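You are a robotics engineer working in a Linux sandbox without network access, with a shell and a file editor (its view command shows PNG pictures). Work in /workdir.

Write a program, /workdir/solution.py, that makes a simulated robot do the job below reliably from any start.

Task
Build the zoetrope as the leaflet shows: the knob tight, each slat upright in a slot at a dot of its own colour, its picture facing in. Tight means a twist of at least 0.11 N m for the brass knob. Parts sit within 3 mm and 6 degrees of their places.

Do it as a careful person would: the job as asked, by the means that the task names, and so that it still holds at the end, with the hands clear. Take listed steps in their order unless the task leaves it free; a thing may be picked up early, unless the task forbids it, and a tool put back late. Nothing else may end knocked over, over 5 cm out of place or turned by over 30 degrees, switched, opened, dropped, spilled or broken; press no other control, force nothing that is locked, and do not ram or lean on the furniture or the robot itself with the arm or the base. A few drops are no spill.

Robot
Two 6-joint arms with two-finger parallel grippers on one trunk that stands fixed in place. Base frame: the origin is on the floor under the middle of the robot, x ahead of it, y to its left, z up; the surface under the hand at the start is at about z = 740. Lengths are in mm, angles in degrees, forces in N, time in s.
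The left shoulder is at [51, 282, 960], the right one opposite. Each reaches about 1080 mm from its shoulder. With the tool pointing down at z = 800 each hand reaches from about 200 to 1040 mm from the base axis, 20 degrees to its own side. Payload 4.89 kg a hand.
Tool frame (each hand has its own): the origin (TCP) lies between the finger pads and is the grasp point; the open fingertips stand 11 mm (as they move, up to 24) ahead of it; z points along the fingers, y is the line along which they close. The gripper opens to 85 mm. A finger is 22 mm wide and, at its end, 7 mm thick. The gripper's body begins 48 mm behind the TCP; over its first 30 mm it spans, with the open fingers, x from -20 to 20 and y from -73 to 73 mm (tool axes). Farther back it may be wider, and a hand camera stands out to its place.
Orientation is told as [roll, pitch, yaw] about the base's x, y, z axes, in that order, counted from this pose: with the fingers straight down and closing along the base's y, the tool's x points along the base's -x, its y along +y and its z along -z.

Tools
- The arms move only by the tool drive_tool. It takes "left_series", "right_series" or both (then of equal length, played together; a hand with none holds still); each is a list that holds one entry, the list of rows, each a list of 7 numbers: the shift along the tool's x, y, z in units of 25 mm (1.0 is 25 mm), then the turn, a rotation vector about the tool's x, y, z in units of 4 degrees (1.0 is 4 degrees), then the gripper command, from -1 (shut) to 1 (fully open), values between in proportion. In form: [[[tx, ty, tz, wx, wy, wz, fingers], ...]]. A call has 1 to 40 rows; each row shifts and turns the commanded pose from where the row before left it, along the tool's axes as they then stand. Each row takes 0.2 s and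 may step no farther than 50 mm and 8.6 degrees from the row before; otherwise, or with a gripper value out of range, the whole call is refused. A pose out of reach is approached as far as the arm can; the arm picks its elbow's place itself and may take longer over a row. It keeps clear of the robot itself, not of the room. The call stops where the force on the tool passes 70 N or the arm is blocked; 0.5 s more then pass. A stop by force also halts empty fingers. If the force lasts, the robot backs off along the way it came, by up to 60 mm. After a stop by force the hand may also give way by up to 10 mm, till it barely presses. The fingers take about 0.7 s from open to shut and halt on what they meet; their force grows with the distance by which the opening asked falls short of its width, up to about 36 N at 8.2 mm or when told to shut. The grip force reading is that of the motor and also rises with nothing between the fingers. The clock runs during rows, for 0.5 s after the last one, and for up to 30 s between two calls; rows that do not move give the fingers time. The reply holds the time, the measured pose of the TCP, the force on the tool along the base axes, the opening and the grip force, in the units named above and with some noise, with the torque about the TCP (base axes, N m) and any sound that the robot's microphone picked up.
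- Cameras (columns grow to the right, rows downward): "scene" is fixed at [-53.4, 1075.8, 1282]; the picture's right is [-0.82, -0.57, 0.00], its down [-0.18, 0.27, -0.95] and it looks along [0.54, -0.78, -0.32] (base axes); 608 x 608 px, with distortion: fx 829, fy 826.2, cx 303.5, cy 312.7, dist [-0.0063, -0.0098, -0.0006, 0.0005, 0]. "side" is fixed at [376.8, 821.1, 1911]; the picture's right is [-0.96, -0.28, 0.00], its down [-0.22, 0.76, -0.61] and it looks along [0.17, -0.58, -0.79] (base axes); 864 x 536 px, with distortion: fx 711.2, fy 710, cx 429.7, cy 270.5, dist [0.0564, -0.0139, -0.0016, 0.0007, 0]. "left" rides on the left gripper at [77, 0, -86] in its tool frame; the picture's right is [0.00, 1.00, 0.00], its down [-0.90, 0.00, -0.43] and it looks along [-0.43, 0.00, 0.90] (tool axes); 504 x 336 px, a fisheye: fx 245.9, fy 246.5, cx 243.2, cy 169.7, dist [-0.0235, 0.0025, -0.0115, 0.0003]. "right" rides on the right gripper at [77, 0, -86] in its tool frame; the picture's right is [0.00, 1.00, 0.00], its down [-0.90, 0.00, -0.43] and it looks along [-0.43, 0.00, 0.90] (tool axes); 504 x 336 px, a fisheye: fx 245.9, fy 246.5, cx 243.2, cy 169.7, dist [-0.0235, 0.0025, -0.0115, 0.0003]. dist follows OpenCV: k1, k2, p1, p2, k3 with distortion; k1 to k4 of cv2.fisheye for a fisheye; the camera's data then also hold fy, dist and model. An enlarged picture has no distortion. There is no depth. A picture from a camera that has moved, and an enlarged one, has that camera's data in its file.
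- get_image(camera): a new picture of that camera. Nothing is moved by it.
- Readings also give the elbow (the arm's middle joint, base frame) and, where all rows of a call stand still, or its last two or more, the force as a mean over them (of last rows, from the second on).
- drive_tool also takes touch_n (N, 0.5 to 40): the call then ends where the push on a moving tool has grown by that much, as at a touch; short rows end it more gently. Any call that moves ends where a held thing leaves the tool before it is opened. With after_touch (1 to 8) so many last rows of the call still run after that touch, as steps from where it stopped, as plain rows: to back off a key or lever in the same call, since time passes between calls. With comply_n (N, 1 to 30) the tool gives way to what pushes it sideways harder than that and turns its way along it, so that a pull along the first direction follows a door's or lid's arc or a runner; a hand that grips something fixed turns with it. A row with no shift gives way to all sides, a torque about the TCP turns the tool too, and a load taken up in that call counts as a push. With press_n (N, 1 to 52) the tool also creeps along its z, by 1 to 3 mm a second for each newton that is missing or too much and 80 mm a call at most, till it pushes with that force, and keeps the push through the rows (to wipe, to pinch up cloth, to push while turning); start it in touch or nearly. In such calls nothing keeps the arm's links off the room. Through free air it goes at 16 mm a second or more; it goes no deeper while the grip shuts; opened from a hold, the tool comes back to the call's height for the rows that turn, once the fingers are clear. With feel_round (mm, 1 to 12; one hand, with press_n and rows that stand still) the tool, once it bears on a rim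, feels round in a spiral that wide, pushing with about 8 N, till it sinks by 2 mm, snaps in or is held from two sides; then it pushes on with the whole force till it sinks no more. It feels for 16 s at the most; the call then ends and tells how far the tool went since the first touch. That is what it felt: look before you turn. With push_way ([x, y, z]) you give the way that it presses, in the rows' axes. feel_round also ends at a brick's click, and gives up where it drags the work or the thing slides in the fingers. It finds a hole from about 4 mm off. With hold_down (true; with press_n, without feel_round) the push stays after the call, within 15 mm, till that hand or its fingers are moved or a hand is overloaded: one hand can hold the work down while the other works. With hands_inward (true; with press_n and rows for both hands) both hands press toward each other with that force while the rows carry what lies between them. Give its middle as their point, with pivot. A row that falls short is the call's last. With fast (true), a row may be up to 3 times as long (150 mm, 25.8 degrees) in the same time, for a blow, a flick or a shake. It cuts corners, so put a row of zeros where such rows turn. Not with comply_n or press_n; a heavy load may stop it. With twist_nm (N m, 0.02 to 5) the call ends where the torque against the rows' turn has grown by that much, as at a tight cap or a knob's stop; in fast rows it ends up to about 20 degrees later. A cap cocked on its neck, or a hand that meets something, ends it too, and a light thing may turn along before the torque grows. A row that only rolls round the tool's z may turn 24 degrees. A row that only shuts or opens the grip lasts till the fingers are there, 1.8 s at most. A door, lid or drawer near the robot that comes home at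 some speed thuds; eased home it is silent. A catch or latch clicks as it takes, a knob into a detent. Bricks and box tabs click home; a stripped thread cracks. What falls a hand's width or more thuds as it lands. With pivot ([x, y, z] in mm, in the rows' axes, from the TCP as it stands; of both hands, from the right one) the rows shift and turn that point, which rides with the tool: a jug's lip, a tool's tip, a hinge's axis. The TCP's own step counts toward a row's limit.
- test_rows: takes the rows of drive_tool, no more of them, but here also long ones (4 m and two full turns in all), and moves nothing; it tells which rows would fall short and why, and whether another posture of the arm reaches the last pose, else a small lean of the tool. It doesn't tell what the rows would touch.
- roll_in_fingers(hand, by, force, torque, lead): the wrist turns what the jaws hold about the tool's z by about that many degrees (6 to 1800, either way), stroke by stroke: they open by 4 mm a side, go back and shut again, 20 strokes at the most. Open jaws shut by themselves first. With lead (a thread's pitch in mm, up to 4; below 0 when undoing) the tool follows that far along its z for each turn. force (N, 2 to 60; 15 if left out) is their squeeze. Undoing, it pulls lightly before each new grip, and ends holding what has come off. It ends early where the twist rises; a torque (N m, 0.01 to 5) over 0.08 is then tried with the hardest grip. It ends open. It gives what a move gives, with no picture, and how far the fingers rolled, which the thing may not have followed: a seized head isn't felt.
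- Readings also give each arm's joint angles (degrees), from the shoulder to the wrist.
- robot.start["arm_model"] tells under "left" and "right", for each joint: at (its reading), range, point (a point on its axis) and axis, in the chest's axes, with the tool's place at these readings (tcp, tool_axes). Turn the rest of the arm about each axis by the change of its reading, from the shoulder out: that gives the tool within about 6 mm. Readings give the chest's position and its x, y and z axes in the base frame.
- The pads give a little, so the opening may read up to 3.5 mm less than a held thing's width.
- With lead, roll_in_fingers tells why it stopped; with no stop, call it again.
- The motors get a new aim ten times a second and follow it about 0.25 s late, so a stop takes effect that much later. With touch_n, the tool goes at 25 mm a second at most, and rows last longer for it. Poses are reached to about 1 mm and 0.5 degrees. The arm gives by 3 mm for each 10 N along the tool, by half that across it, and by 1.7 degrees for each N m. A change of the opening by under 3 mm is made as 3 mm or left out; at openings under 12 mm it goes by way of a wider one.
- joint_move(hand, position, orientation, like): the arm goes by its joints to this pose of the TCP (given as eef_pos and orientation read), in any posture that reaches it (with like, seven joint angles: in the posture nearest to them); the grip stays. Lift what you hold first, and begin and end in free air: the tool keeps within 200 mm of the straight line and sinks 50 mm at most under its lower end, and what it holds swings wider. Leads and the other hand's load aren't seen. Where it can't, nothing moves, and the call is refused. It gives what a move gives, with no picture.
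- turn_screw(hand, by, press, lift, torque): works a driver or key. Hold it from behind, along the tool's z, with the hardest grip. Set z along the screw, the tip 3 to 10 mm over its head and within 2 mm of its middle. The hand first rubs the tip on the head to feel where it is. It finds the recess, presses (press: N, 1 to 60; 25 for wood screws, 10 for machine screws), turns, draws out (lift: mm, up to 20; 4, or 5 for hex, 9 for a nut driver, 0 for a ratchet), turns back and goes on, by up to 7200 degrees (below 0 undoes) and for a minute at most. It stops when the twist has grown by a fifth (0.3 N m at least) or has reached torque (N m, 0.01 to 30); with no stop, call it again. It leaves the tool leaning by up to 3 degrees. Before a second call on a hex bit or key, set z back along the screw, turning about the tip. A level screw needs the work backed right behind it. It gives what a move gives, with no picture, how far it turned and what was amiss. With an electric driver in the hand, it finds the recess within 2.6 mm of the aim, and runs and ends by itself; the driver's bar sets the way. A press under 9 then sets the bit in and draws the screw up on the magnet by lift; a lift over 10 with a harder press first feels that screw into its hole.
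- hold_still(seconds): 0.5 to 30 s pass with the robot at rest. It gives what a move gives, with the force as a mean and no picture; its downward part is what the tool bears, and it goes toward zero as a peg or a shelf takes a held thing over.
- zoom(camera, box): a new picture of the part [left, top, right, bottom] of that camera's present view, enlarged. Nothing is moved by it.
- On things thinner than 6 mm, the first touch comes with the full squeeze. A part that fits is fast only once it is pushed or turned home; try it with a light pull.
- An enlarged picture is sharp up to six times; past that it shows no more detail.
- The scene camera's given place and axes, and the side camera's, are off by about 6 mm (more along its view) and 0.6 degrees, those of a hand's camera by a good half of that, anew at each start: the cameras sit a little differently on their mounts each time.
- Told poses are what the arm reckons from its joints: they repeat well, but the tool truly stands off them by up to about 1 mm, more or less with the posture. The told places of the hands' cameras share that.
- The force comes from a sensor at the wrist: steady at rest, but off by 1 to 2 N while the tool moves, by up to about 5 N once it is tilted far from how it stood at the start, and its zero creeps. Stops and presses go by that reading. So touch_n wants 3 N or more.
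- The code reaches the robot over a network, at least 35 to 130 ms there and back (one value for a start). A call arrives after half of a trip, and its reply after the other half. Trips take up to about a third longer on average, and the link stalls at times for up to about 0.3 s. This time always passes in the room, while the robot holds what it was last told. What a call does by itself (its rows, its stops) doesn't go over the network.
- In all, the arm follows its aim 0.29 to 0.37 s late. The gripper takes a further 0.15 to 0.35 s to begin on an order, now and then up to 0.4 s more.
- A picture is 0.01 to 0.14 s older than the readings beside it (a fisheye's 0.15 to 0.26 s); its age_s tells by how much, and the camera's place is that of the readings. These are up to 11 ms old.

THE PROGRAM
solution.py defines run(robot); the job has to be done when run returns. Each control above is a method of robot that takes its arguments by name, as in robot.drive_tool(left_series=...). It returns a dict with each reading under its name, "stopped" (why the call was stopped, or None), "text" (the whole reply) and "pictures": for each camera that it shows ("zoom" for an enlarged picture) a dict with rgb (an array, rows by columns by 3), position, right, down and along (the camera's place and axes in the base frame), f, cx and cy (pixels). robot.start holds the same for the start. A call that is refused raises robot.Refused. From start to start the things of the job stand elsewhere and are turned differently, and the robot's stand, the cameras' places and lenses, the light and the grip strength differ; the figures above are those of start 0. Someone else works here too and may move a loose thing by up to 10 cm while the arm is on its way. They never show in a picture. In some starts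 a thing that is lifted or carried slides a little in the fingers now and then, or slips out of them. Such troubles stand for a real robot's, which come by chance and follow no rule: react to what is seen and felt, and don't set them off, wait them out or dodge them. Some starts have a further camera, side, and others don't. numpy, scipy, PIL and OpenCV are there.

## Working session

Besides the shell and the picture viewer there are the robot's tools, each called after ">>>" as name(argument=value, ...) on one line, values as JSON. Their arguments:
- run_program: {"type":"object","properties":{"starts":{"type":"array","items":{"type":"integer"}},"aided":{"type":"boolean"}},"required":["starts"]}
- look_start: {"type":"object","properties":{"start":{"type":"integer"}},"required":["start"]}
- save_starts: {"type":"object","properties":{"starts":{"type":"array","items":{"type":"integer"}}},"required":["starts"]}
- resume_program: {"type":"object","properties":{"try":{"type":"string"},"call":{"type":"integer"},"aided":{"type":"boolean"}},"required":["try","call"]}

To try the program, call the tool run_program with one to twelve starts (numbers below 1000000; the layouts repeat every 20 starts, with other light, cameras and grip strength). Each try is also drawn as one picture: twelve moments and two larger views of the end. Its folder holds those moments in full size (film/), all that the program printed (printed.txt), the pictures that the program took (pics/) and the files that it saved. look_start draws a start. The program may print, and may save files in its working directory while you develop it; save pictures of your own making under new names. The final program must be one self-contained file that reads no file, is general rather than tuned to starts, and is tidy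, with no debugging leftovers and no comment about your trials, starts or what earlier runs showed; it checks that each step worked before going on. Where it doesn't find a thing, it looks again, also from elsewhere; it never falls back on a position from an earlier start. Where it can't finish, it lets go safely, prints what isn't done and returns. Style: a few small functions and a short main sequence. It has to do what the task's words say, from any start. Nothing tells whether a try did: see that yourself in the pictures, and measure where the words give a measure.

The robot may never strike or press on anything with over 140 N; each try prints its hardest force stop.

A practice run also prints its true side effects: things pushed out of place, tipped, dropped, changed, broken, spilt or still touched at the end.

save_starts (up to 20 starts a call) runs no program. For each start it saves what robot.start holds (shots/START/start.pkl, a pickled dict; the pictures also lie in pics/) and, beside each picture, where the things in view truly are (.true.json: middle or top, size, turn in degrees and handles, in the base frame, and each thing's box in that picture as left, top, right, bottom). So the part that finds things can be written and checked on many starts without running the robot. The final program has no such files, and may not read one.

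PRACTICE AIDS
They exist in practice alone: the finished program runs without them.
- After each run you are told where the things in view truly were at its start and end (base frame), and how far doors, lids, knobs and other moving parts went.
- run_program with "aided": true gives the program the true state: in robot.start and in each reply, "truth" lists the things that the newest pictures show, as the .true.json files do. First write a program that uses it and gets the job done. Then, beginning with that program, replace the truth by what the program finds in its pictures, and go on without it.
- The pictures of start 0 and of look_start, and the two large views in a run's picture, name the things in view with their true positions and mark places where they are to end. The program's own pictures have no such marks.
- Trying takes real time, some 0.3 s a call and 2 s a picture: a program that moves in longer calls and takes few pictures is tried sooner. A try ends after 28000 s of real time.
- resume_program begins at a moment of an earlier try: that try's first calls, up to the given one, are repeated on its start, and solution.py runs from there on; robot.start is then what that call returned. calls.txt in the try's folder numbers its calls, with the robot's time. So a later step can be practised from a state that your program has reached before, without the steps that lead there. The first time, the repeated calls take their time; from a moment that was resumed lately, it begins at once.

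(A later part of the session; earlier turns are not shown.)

```bash
cd /workdir; wc -l dev/src/*.py; ls runs | tail -15
```

```text
  377 dev/src/10_core.py
  200 dev/src/20_parts.py
  158 dev/src/30_edges.py
  243 dev/src/40_bench.py
  241 dev/src/50_handle.py
  252 dev/src/60_build.py
 1471 total
023_start73
023_start74
023_start77
024_start26
024_start33
024_start39
024_start40
024_start44
024_start52
024_start54
024_start57
024_start58
024_start71
024_start75
024_start76
```

```bash
cd /workdir; cat dev/src/10_core.py dev/src/20_parts.py
```

```text
"""Builds the zoetrope in the leaflet's order: collar, bearing, disc, bearing, washer, knob, twelve slats.

Everything is found with the two hand cameras, which are first calibrated on a ball bearing.
Lengths are in mm, angles in degrees, forces in N; places are in the base frame unless said otherwise.
"""
import itertools
from dataclasses import dataclass

import cv2
import numpy as np
from scipy.ndimage import map_coordinates
from scipy.optimize import least_squares
from scipy.spatial.transform import Rotation

X, Y, Z = np.eye(3)
POINTING_DOWN = np.diag([-1.0, 1.0, -1.0])
MAT_GUESS = 749.0
TRAVEL_Z, STRIDE, FINGER_ROOM = 975.0, 45.0, 13.0
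LEAST_STRETCH, MOST_STRETCH, WRIST_RANGE = 220.0, 811.0, 165.0
WRIST_OUT, WRIST_ASIDE, WRIST_TO_TCP = 100.0, 134.0, 242.0


class Trouble(Exception):
    """A step did not work."""


class Slipped(Trouble):
    """A part has left the fingers."""


class Hindered(Trouble):
    """The fingers cannot get at a part."""


# ---------------------------------------------------------------- geometry

def turn(vector):
    """Rotation matrix of a rotation vector in degrees."""
    return Rotation.from_rotvec(np.asarray(vector, float), degrees=True).as_matrix()


def turn_of(matrix):
    return Rotation.from_matrix(matrix).as_rotvec(degrees=True)


def tool(yaw=0.0, pitch=0.0, roll=0.0):
    """Tool axes for an orientation as the robot tells it."""
    return turn(yaw * Z) @ turn(pitch * Y) @ turn(roll * X) @ POINTING_DOWN


def wrap(angle, period=360.0):
    return (angle + period / 2) % period - period / 2


def bearing_of(vector):
    """Direction of a vector seen from above."""
    return np.degrees(np.arctan2(vector[1], vector[0]))


def yaw_of(axes):
    """Yaw of tool axes once their lean is taken out."""
    return bearing_of(-(swing(axes[:, 2], -Z) @ axes)[:, 0])


def pitch_of(axes):
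    return np.degrees(np.arcsin(axes[2, 0]))


def swing(a, b):
    """The smallest rotation that takes direction a to direction b."""
    axis = np.cross(a, b)
    return turn(unit(axis) * np.degrees(np.arctan2(np.linalg.norm(axis), a @ b)))


def unit(vectors):
    return vectors / (np.linalg.norm(vectors, axis=-1, keepdims=True) + 1e-12)


def spokes(angles):
    """Level unit vectors at these angles."""
    angles = np.radians(angles)
    return np.stack([np.cos(angles), np.sin(angles), 0 * angles], -1)


def at_height(point, z):
    return np.array([point[0], point[1], z])


def apart(a, b):
    """Level distance between two places."""
    return float(np.hypot(a[0] - b[0], a[1] - b[1]))


@dataclass
class Pose:
    place: np.ndarray
    axes: np.ndarray

    def __call__(self, points):
        """Points of this frame, in its parent frame."""
        return np.asarray(points, float) @ self.axes.T + self.place

    def __matmul__(self, other):
        return Pose(self(other.place), self.axes @ other.axes)

    def inverse(self):
        return Pose(-self.place @ self.axes, self.axes.T)

    def nudged(self, change):
        """Shifted by change[:3] and turned by change[3:], along and about its own axes."""
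        return self @ Pose(np.asarray(change[:3], float), turn(change[3:]))

    def raised(self, by):
        return Pose(self.place + by * Z, self.axes)

    def at(self, height):
        return Pose(at_height(self.place, height), self.axes)

    @property
    def tilt(self):
        return float(np.degrees(np.arccos(np.clip(self.axes[2, 2], -1, 1))))


def upright(place, yaw=0.0):
    return Pose(np.asarray(place, float), turn(yaw * Z))


# ---------------------------------------------------------------- pictures

class Picture:
    """An enlarged (distortion-free) picture of a hand's camera."""

    def __init__(self, shot, hand):
        self.rgb = shot["rgb"]
        self.focal = shot["f"]
        self.middle = np.array([shot["cx"], shot["cy"]])
        self.told = Pose(np.array(shot["position"]), np.stack([shot["right"], shot["down"], shot["along"]], 1))
        self.hand = hand
        self.tool = hand.pose
        self.gap = hand.gap
        self.fields = {}
        self.correct(hand.camera_error)

    def correct(self, camera_error):
        self.camera = self.told.nudged(camera_error)

    def pixels(self, points):
        local = (np.asarray(points, float) - self.camera.place) @ self.camera.axes
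        return local[..., :2] / np.maximum(local[..., 2:], 1.0) * self.focal + self.middle

    def on_level(self, pixels, z):
        """Where the rays through these pixels reach the height z."""
        flat = (np.asarray(pixels, float) - self.middle) / self.focal
        rays = np.concatenate([flat, np.ones_like(flat[..., :1])], -1) @ self.camera.axes.T
        return self.camera.place + rays * (z - self.camera.place[2]) / np.minimum(rays[..., 2:], -1e-3)

    def scale(self, point):
        """Pixels per mm at this place."""
        return self.focal / max((point - self.camera.place) @ self.camera.axes[:, 2], 1.0)

    def holds(self, points):
        pixels = self.pixels(points)
        return np.all((pixels > 2) & (pixels < np.array(self.rgb.shape[1::-1]) - 3), axis=-1)

    def colours(self, points):
        pixels = np.clip(np.rint(self.pixels(points)).astype(int), 0, np.array(self.rgb.shape[1::-1]) - 1)
        return cv2.blur(self.rgb, (3, 3))[pixels[..., 1], pixels[..., 0]].astype(np.float32)

    def falls(self, measure, shrink=1):
        """How fast and which way (as complex numbers) a measure of the colour falls, per pixel."""
        if (measure, shrink) not in self.fields:
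            small = cv2.resize(self.rgb.astype(np.float32), None, fx=1 / shrink, fy=1 / shrink,
                               interpolation=cv2.INTER_AREA)
            down, right = np.gradient(cv2.GaussianBlur(measure(small), (0, 0), 1.0))
            self.fields[measure, shrink] = -(right + 1j * down).astype(np.complex64)
        return self.fields[measure, shrink]

    def directions(self, measure, shrink):
        """The same with every clear edge at strength 1, and an empty border."""
        if (measure, -shrink) not in self.fields:
            falls = self.falls(measure, shrink)
            self.fields[measure, -shrink] = np.pad(falls / np.hypot(np.abs(falls), 0.06), 1)
        return self.fields[measure, -shrink]


# ---------------------------------------------------------------- hands

class Hand:
    """One arm: keeps track of its commanded pose (aim), moves it, and takes pictures."""

    def __init__(self, robot, side):
        self.robot, self.side = robot, side
        self.fingers = 1.0
        self.held = self.taken_at = self.least_gap = None
        self.camera_error = np.zeros(6)
        self.read(robot.start)
        self.aim = self.pose
        self.lens = robot.start["pictures"][side]
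        self.camera_mount = self.pose.inverse() @ Picture(self.lens, self).told
        self.shoulder = np.array(robot.start["arm_model"][side]["point"][0]) + robot.start["chest position"]

    def call(self, control, **arguments):
        try:
            return getattr(self.robot, control)(**arguments)
        except self.robot.Refused as refusal:
            raise Trouble(f"{control} was refused: {refusal}") from None

    def read(self, reply):
        roll, pitch, yaw = reply[self.side + "_orientation"]
        self.pose = Pose(np.array(reply[self.side + "_eef_pos"], float), tool(yaw, pitch, roll))
        self.gap = reply[self.side + "_finger_gap"]
        self.force = np.array(reply[self.side + "_force"])
        self.torque = np.array(reply[self.side + "_wrist_torque"])
        self.stopped = reply["stopped"] or ""
        note_reply(self, reply)  #dbg

    def heading(self, place):
        """The yaw at which the wrist is in the middle of its range."""
        out = (place - self.shoulder)[:2]
        aside = np.arcsin(min(WRIST_ASIDE / np.linalg.norm(out), 1.0))
        return bearing_of(out) + np.sign(self.shoulder[1]) * np.degrees(aside)

    def wrist(self, pose):
        return wrap(yaw_of(pose.axes) - self.heading(pose.place))

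    def stretch(self, pose):
        """How far the arm has to stretch for this pose."""
        joint = pose([0, 0, -WRIST_TO_TCP])
        ahead = spokes(self.heading(joint))
        link = unit(np.array([-pose.axes[2, 2], pose.axes[:, 2] @ ahead]))
        return np.linalg.norm(np.array([ahead, Z]) @ (joint - self.shoulder) - WRIST_OUT * link)

    def reaches(self, pose):
        return LEAST_STRETCH < self.stretch(pose) < MOST_STRETCH and abs(self.wrist(pose)) <= WRIST_RANGE

    def above(self, pose, height):
        """The pose raised to this height, or as near to it as the arm stretches."""
        poses = map(pose.at, np.arange(height, pose.place[2], -5.0))
        return next((one for one in poses if self.stretch(one) < MOST_STRETCH), pose)

    def drawn_in(self, pose):
        """The pose moved toward the shoulder until the arm is long enough for it."""
        inward = -spokes(bearing_of(pose.place - self.shoulder))
        poses = (Pose(pose.place + by * inward, pose.axes) for by in range(0, 200, 2))
        return next((one for one in poses if self.stretch(one) < MOST_STRETCH), pose)

    def rows(self, poses, step=STRIDE):
        """Rows from the aim through these poses; turns go the way that the wrist allows."""
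        rows, here = [], self.aim
        for goal in poses:
            start = here
            spin = self.heading(goal.place) + self.wrist(goal) - self.heading(start.place) - self.wrist(start)
            lean = turn_of((turn(spin * Z) @ start.axes).T @ goal.axes)
            slant = max(np.hypot(*start.axes[:2, 2]), np.hypot(*goal.axes[:2, 2]))
            sweep = WRIST_TO_TCP * np.radians(np.linalg.norm(lean) + abs(spin) * slant)
            count = int(np.ceil(max((np.linalg.norm(goal.place - start.place) + sweep) / step,
                                    (abs(spin) + np.linalg.norm(lean)) / 8.4, 1)))
            for share in np.arange(1, count + 1) / count:
                pose = Pose(start.place + share * (goal.place - start.place),
                            turn(share * spin * Z) @ start.axes @ turn(share * lean))
                if share < 1 and sweep > STRIDE:
                    pose = self.drawn_in(pose)
                change = here.inverse() @ pose
                rows.append([*(change.place / 25).tolist(), *(turn_of(change.axes) / 4).tolist(), self.fingers])
                here = pose
        return rows

    def rest(self, count):
        return [[0.0] * 6 + [self.fingers]] * count

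    def drive(self, rows, **options):
        for first in range(0, len(rows), 40):
            note_call(self, rows[first:first + 40], options)  #dbg
            self.read(self.call("drive_tool", **{self.side + "_series": [rows[first:first + 40]]}, **options))
            if self.stopped:
                break
        if self.held and (self.gap < self.least_gap or "left the tool" in self.stopped):
            lost = self.held
            self.let_go()
            raise Slipped(f"the {lost} slipped out of the fingers")

    def move(self, *poses, step=STRIDE):
        """Through free air."""
        self.drive(self.rows(poses, step) + self.rest(2))
        self.aim = poses[-1]
        miss = self.pose.inverse() @ self.aim
        if np.linalg.norm(miss.place) > 2.0 or np.linalg.norm(turn_of(miss.axes)) > 0.7 or self.stopped:
            self.aim = self.pose
        if np.linalg.norm(miss.place) > 20.0 or np.linalg.norm(turn_of(miss.axes)) > 6.0 or self.stopped:
            raise Trouble(f"the {self.side} hand did not get to {np.round(poses[-1].place)}")

    def feel(self, goal, step, touch=5.0, **options):
        """Slowly toward the goal; tells whether it touched something on the way."""
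        self.drive(self.rows([goal], step), touch_n=touch, **options)
        touched = bool(self.stopped)
        self.aim = self.pose if touched or options else goal
        return touched

    def descend(self, goal):
        """Down by feel, the last stretch gently."""
        if not self.feel(goal.raised(25), 5):
            self.feel(goal, 3)

    def rise(self, by, step=STRIDE):
        self.move(self.above(self.aim, self.aim.place[2] + by), step=step)

    def back_off(self, by):
        """Straight up from a contact, which may have left the aim off the true pose."""
        self.aim = self.pose
        self.drive(self.rows([self.pose.raised(by)], 8) + self.rest(2))
        self.aim = self.pose

    def travel(self, goal):
        """Up, across above everything on the mat, and down to a pose in free air."""
        height = max(TRAVEL_Z, min(self.aim.place[2], goal.place[2]))
        self.move(self.above(self.aim, height), self.above(goal, height), goal)

    def park(self):
        pose = Pose(np.array([400.0, self.shoulder[1] * 1.25, 1080.0]), tool())
        if np.linalg.norm(self.pose.place - pose.place) > 10:
            self.travel(pose)

    def grip(self, opening):
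        self.fingers = float(np.clip(opening / 42.5 - 1, -1, 1))
        self.drive(self.rest(1))
        self.drive(self.rest(1))

    def let_go(self):
        width, self.held = max(self.held.kind.width, self.gap), None
        self.grip(width + FINGER_ROOM)
        self.aim = self.pose

    def zoom(self, box):
        width, height = self.lens["rgb"].shape[1::-1]
        left, top, right, bottom = np.clip(box, 0, [width, height] * 2).astype(int).tolist()
        if right - left < 20 or bottom - top < 20:
            raise Trouble("the camera does not face what it should look at")
        reply = self.call("zoom", camera=self.side, box=[left, top, right, bottom])
        note_truth(reply)  #dbg
        return keep(Picture(reply["pictures"]["zoom"], self))  #dbg
        return Picture(reply["pictures"]["zoom"], self)

    def look(self, place, radius):
        """An enlarged picture of a ball of this radius round the place."""
        local = (self.pose @ self.camera_mount).nudged(self.camera_error).inverse()(place)
        off_axis = np.arctan2(np.hypot(*local[:2]), local[2])
        pixel = unit(local[:2]) * off_axis * self.lens["f"] + [self.lens["cx"], self.lens["cy"]]
        half = max(np.arctan(radius / np.linalg.norm(local)) * self.lens["f"], 36)
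        return self.zoom([*(pixel - half), *(pixel + half)])

    def view(self, place, radius, offset, yaw=0.0, pitch=0.0):
        """Looks at a place from where it lies at this offset from the tool, at the nearest yaw within reach."""
        turns = (tool(yaw + change, pitch) for change in sorted(range(-180, 180, 15), key=abs))
        poses = [Pose(place - axes @ offset, axes) for axes in turns]
        pose = next(filter(self.reaches, itertools.chain(poses, map(self.drawn_in, poses))), None)
        if pose is None:
            raise Trouble(f"the {self.side} hand cannot look at {np.round(place)}")
        self.travel(pose)
        self.drive(self.rest(1))
        return self.look(place, radius)


def fingertips(gap):
    """How far the fingertips stand ahead of the TCP."""
    return np.interp(gap, [20, 30, 42, 55, 85], [24, 23.4, 22, 20, 11])


def gripper_clearance(pose, gap, points):
    """The least distance of these points from the gripper, which is taken as a few boxes."""
    half = gap / 2
    boxes = np.array([[-11, half, 0, 11, half + 7, 6], [-11, half, 6, 11, half + 14, 42],
                      [-16, 0, 42, 16, half + 37, 56], [-20, 0, 56, 20, half + 44, 72],
                      [-20, 0, 72, 20, 72, 104], [-56, 0, 104, 102, 46, 300]])
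    local = pose.inverse()(points)
    local = np.stack([local[:, 0], np.abs(local[:, 1]), fingertips(gap) - local[:, 2]], -1)[:, None]
    outside = np.maximum(boxes[:, :3] - local, local - boxes[:, 3:])
    return float(np.min(np.linalg.norm(np.maximum(outside, 0), axis=-1) + np.minimum(outside.max(-1), 0)))
# ---------------------------------------------------------------- the parts and what they look like

SLAT_COLOURS = {"red": (200, 45, 45), "orange": (235, 125, 35), "yellow": (225, 195, 40),
                "green": (50, 150, 70), "blue": (40, 95, 200), "purple": (125, 65, 180)}
SLOT_COLOURS = list(SLAT_COLOURS) * 2
MAT_COLOUR, BRASS_COLOUR = (150, 125, 100), (170, 125, 40)


def shares(rgb):
    """A colour without its brightness."""
    rgb = np.asarray(rgb, np.float32) + 4
    return rgb / rgb.sum(-1, keepdims=True)


def tint(colour):
    """A measure that is 0 on the mat and 1 on this colour, in light and shade alike."""
    way = shares(colour) - shares(MAT_COLOUR)
    return lambda rgb: (shares(rgb) - shares(MAT_COLOUR)) @ way / (way @ way)


def light(rgb):
    return np.sqrt(rgb.max(-1) / rgb.mean()) * 3


def dark(rgb):
    return -light(rgb)


def white(rgb):
    return np.sqrt(rgb.min(-1) / rgb.mean()) * 3


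def hollow(rgb):
    return -white(rgb)


def tint_or_white(colour):
    measure = tint(colour)
    return lambda rgb: np.maximum(measure(rgb), 0.7 * (white(rgb) - 3))


def reddish(rgb):
    return shares(rgb) @ np.float32([12, -24, 12])


def turned_shape(*profile, at=(0, 0, 0)):
    """Points on circles, each given as (radius, height)."""
    return np.concatenate([radius * spokes(np.arange(0, 360, 5.0)) + z * Z + at for radius, z in profile])


def block(xs, ys, zs):
    return np.array(list(itertools.product(xs, ys, zs)), float)


def facing(yaws, pitch=0, spin=0):
    """Axes that are spun about their z, then pitched, then turned to each of these yaws."""
    return tuple(turn(yaw * Z) @ turn(pitch * Y) @ turn(spin * Z) for yaw in yaws)


@dataclass(eq=False)
class Kind:
    """A kind of part. Its frame has the origin under its middle and z upward; a slat's picture faces its x."""
    name: str
    patches: list            # (points, measure): the measure is higher inside the points' outline than round it
    body: np.ndarray         # points that the gripper has to keep clear of
    width: float             # between the fingers
    height: float
    tips: float = 0.0        # height of the fingertips over its foot when it is held
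    stands: float = 0.0      # height of its foot over the mat
    seat: tuple = ()         # points of the peg or holder that it comes on
    rests: tuple = facing([0])  # the axes worth trying when it is looked for
    leans: float = 0.0       # how far it leans from those, as a rule
    grain: float = 0.75      # size of the details by which it is looked for

    def middle(self, pose):
        return pose([0, 0, self.height / 2])

    def posed(self, middle, axes):
        return Pose(middle - axes[:, 2] * self.height / 2, axes)

    def postures(self, middle):
        return [self.posed(middle, axes) for axes in self.rests]

    @property
    def radius(self):
        return max(np.linalg.norm(points - self.height / 2 * Z, axis=1).max() for points, _ in self.patches)


brassy = tint(BRASS_COLOUR)
DOT_RING, DOT_Z, SLOT_RING, SLOT_FLOOR, SLOT_MOUTH, DISC_RADIUS = 62.0, 4.3, 78.0, 5.0, 16.0, 91.0
DOTS = DOT_RING * spokes(np.arange(12) * 30.0) + DOT_Z * Z
SPINDLE_TOP, BOSS_TOP, THREAD_PITCH = 104.0, 26.0, 1.25
PEG = turned_shape((9, 0), (5, 9))
KNOB_SHAPE = turned_shape((8.5, 0), (14.7, 4.3), (14.7, 12.5), (12.5, 15.8), (9, 18.3), (4, 20))

BASE = Kind("base", [(block([-64, 64], [-64, 64], [10, 18]), reddish)],
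            np.concatenate([block(np.arange(-64, 65, 8), np.arange(-64, 65, 8), [18]),
                            turned_shape((76, 10), (40, BOSS_TOP), (5, SPINDLE_TOP))]),
            128, 18, rests=facing(range(0, 90, 5)), grain=2.0)
SPINDLE = Kind("spindle", [(turned_shape((3.1, 0)), white)], turned_shape((5, 0)), 10, 0, stands=SPINDLE_TOP, grain=0.4)
COLLAR = Kind("collar", [(turned_shape((10, 0.6), (10, 17.4)), brassy)], turned_shape((10, 0), (10, 18)),
              20, 18, tips=6, rests=facing([0]) + facing(range(0, 180, 20), 90))
BEARING = Kind("bearing", [(turned_shape((11.9, 9)), dark), (turned_shape((7.6, 9)), light)], turned_shape((15, 9)),
               30, 9, tips=-1.5, stands=7, seat=PEG)
WASHER = Kind("washer", [(turned_shape((12, 0.5), (12, 8.5)), white), (turned_shape((5.3, 8.4)), hollow)],
              turned_shape((12, 9)), 24, 9, tips=-1, stands=7, seat=PEG)
KNOB = Kind("knob", [(KNOB_SHAPE, brassy)], KNOB_SHAPE, 29, 20.5, tips=2,
            rests=facing([0]) + facing(range(0, 360, 20), 90))
KNOB_BORE = Kind("bore", [(turned_shape((4.3, 0)), dark)], turned_shape((4.3, 0)), 8.6, 0, grain=0.4)
DISC = Kind("disc", [(turned_shape((8.4, 0), at=dot), light) for dot in DOTS],
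            turned_shape((DISC_RADIUS, 5), (83, SLOT_MOUTH), (73, SLOT_MOUTH), (22, 30)),
            43.5, 30, tips=11, stands=7, rests=facing(np.arange(0, 30, 3.75)), leans=5, grain=2.0)
PLATE = block([-1.5, 1.5], np.arange(-17, 18, 8.5), np.arange(0, 79, 13))
CORNERS = block([-1.5, 1.5], [-17, 17], [0, 78])
HOLDER = block([-5, 5], np.arange(-22, 23, 4), [10])
SLAT = Kind("slat", [(block([1.6], [-14, 14], [17, 65.5]), white)], np.concatenate([PLATE, HOLDER]),
            3, 78, tips=34, seat=HOLDER, rests=facing(range(0, 360, 15)), leans=1.5)
FALLEN_RESTS = sum((facing(range(0, 180 if pitch == 90 else 360, 15), pitch, spin)
                    for pitch in (90, 68, 45, 22) for spin in (0, 45, 90, 135)), ())
FALLEN_SLATS = {colour: Kind("fallen slat", [(CORNERS, tint_or_white(rgb))], PLATE, 3, 78, rests=FALLEN_RESTS, leans=8,
                             grain=2.0) for colour, rgb in SLAT_COLOURS.items()}

# What goes on the spindle, in order, each with the height of its top over the mat once it is seated.
STACK = [(COLLAR, 44.0), (BEARING, 53.0), (DISC, 78.0), (BEARING, 83.0), (WASHER, 92.0)]


@dataclass(eq=False)
class Part:
    kind: Kind
    pose: Pose
    colour: str = ""

    def __str__(self):
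        return f"{self.colour} {self.kind.name}".strip()

    @property
    def middle(self):
        return self.kind.middle(self.pose)

    @property
    def body(self):
        return self.pose(self.kind.body)

    @property
    def fallen(self):
        return self.kind in FALLEN_SLATS.values()


def hue_misfit(colours):
    """How far each of these colours is in hue from each slat colour."""
    hues = [np.angle(np.asarray(rgb, float) @ np.exp(2j * np.pi * np.arange(3) / 3), deg=True)
            for rgb in (colours, list(SLAT_COLOURS.values()))]
    return np.abs(wrap(hues[0][..., None] - hues[1]))


def share_of(colour, seen, mat):
    """The share of the seen colours that belong to a slat of this colour, rather than to the mat or another slat."""
    measure = tint(SLAT_COLOURS[colour])
    vivid = (np.ptp(shares(seen), axis=1) > 1.5 * np.ptp(shares(mat))) | (measure(seen) > measure(mat) + 0.3)
    return np.mean(vivid & (hue_misfit(seen).argmin(1) == SLOT_COLOURS.index(colour)))


def colour_of(picture, kind, pose):
    """The colour of a slat's frame, unless that is as dull as wood; other parts go by no colour."""
    if "slat" not in kind.name:
        return ""
    heights = [70, 73] if kind is SLAT else [4, 8, 70, 74]
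    frame = np.median(picture.colours(pose(block([1.5], [-10, -5, 0, 5, 10], heights))), axis=0)
    colour = SLOT_COLOURS[np.argmin(hue_misfit(frame))]
    return colour if tint(SLAT_COLOURS[colour])(frame) > 0.45 else "dull"


def right_way_round(picture, kind, pose):
    """The true axes of a slat that lies flat, of the four with this outline: the corners at its foot are cut off."""
    def colours(ys, zs):
        return picture.colours(pose(block([1.5 * np.sign(pose.axes[2, 0])], ys, zs)))

    foot, top = (kind.patches[0][1](colours([-16.8, -16.2, 16.2, 16.8], zs)).mean() for zs in ([0.2, 0.8], [77.2, 77.8]))
    rim, panel = (np.median(colours([-12, -9, 9, 12], zs).min(1)) for zs in ([6, 72], [21, 39, 57]))
    up, front = np.sign(top - foot + 1e-6), np.sign(panel - 1.3 * rim - 1e-3) * np.sign(pose.axes[2, 0])
    dbg("right way round", foot, top, rim, panel)  #dbg
    return pose.axes * [front, front * up, up]


def slots_of(picture, disc):
    """A slat's pose in each slot: red, orange, yellow, green, blue, purple and so on round the disc."""
    misfit = hue_misfit(picture.colours(disc(DOTS)))
    rounds = [(first + way * np.arange(12)) % 12 for first in range(6) for way in (1, -1)]
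    order = min(rounds, key=lambda dots: misfit[dots, np.arange(12) % 6].sum())
    if np.median(misfit[order, np.arange(12) % 6]) > 20:
        raise Trouble("the colours of the disc's dots are unclear")
    return [disc @ upright(SLOT_RING * spokes(30.0 * dot) + SLOT_FLOOR * Z, 30.0 * dot + 180) for dot in order]


def slot_is_filled(picture, slots, index):
    """Whether a picture from above shows the top of a slat of the right colour over this slot."""
    mat = np.median([picture.colours(slot([-13, 20, SLAT.height])) for slot in slots], axis=0)
    top = picture.colours(slots[index](block(range(-6, 10), range(-12, 13, 4), [SLAT.height])))
    if share_of(SLOT_COLOURS[index], top, mat) < 0.15: dbg("DOUBTFUL slot", index, share_of(SLOT_COLOURS[index], top, mat))  #dbg
    return share_of(SLOT_COLOURS[index], top, mat) > 0.04
```

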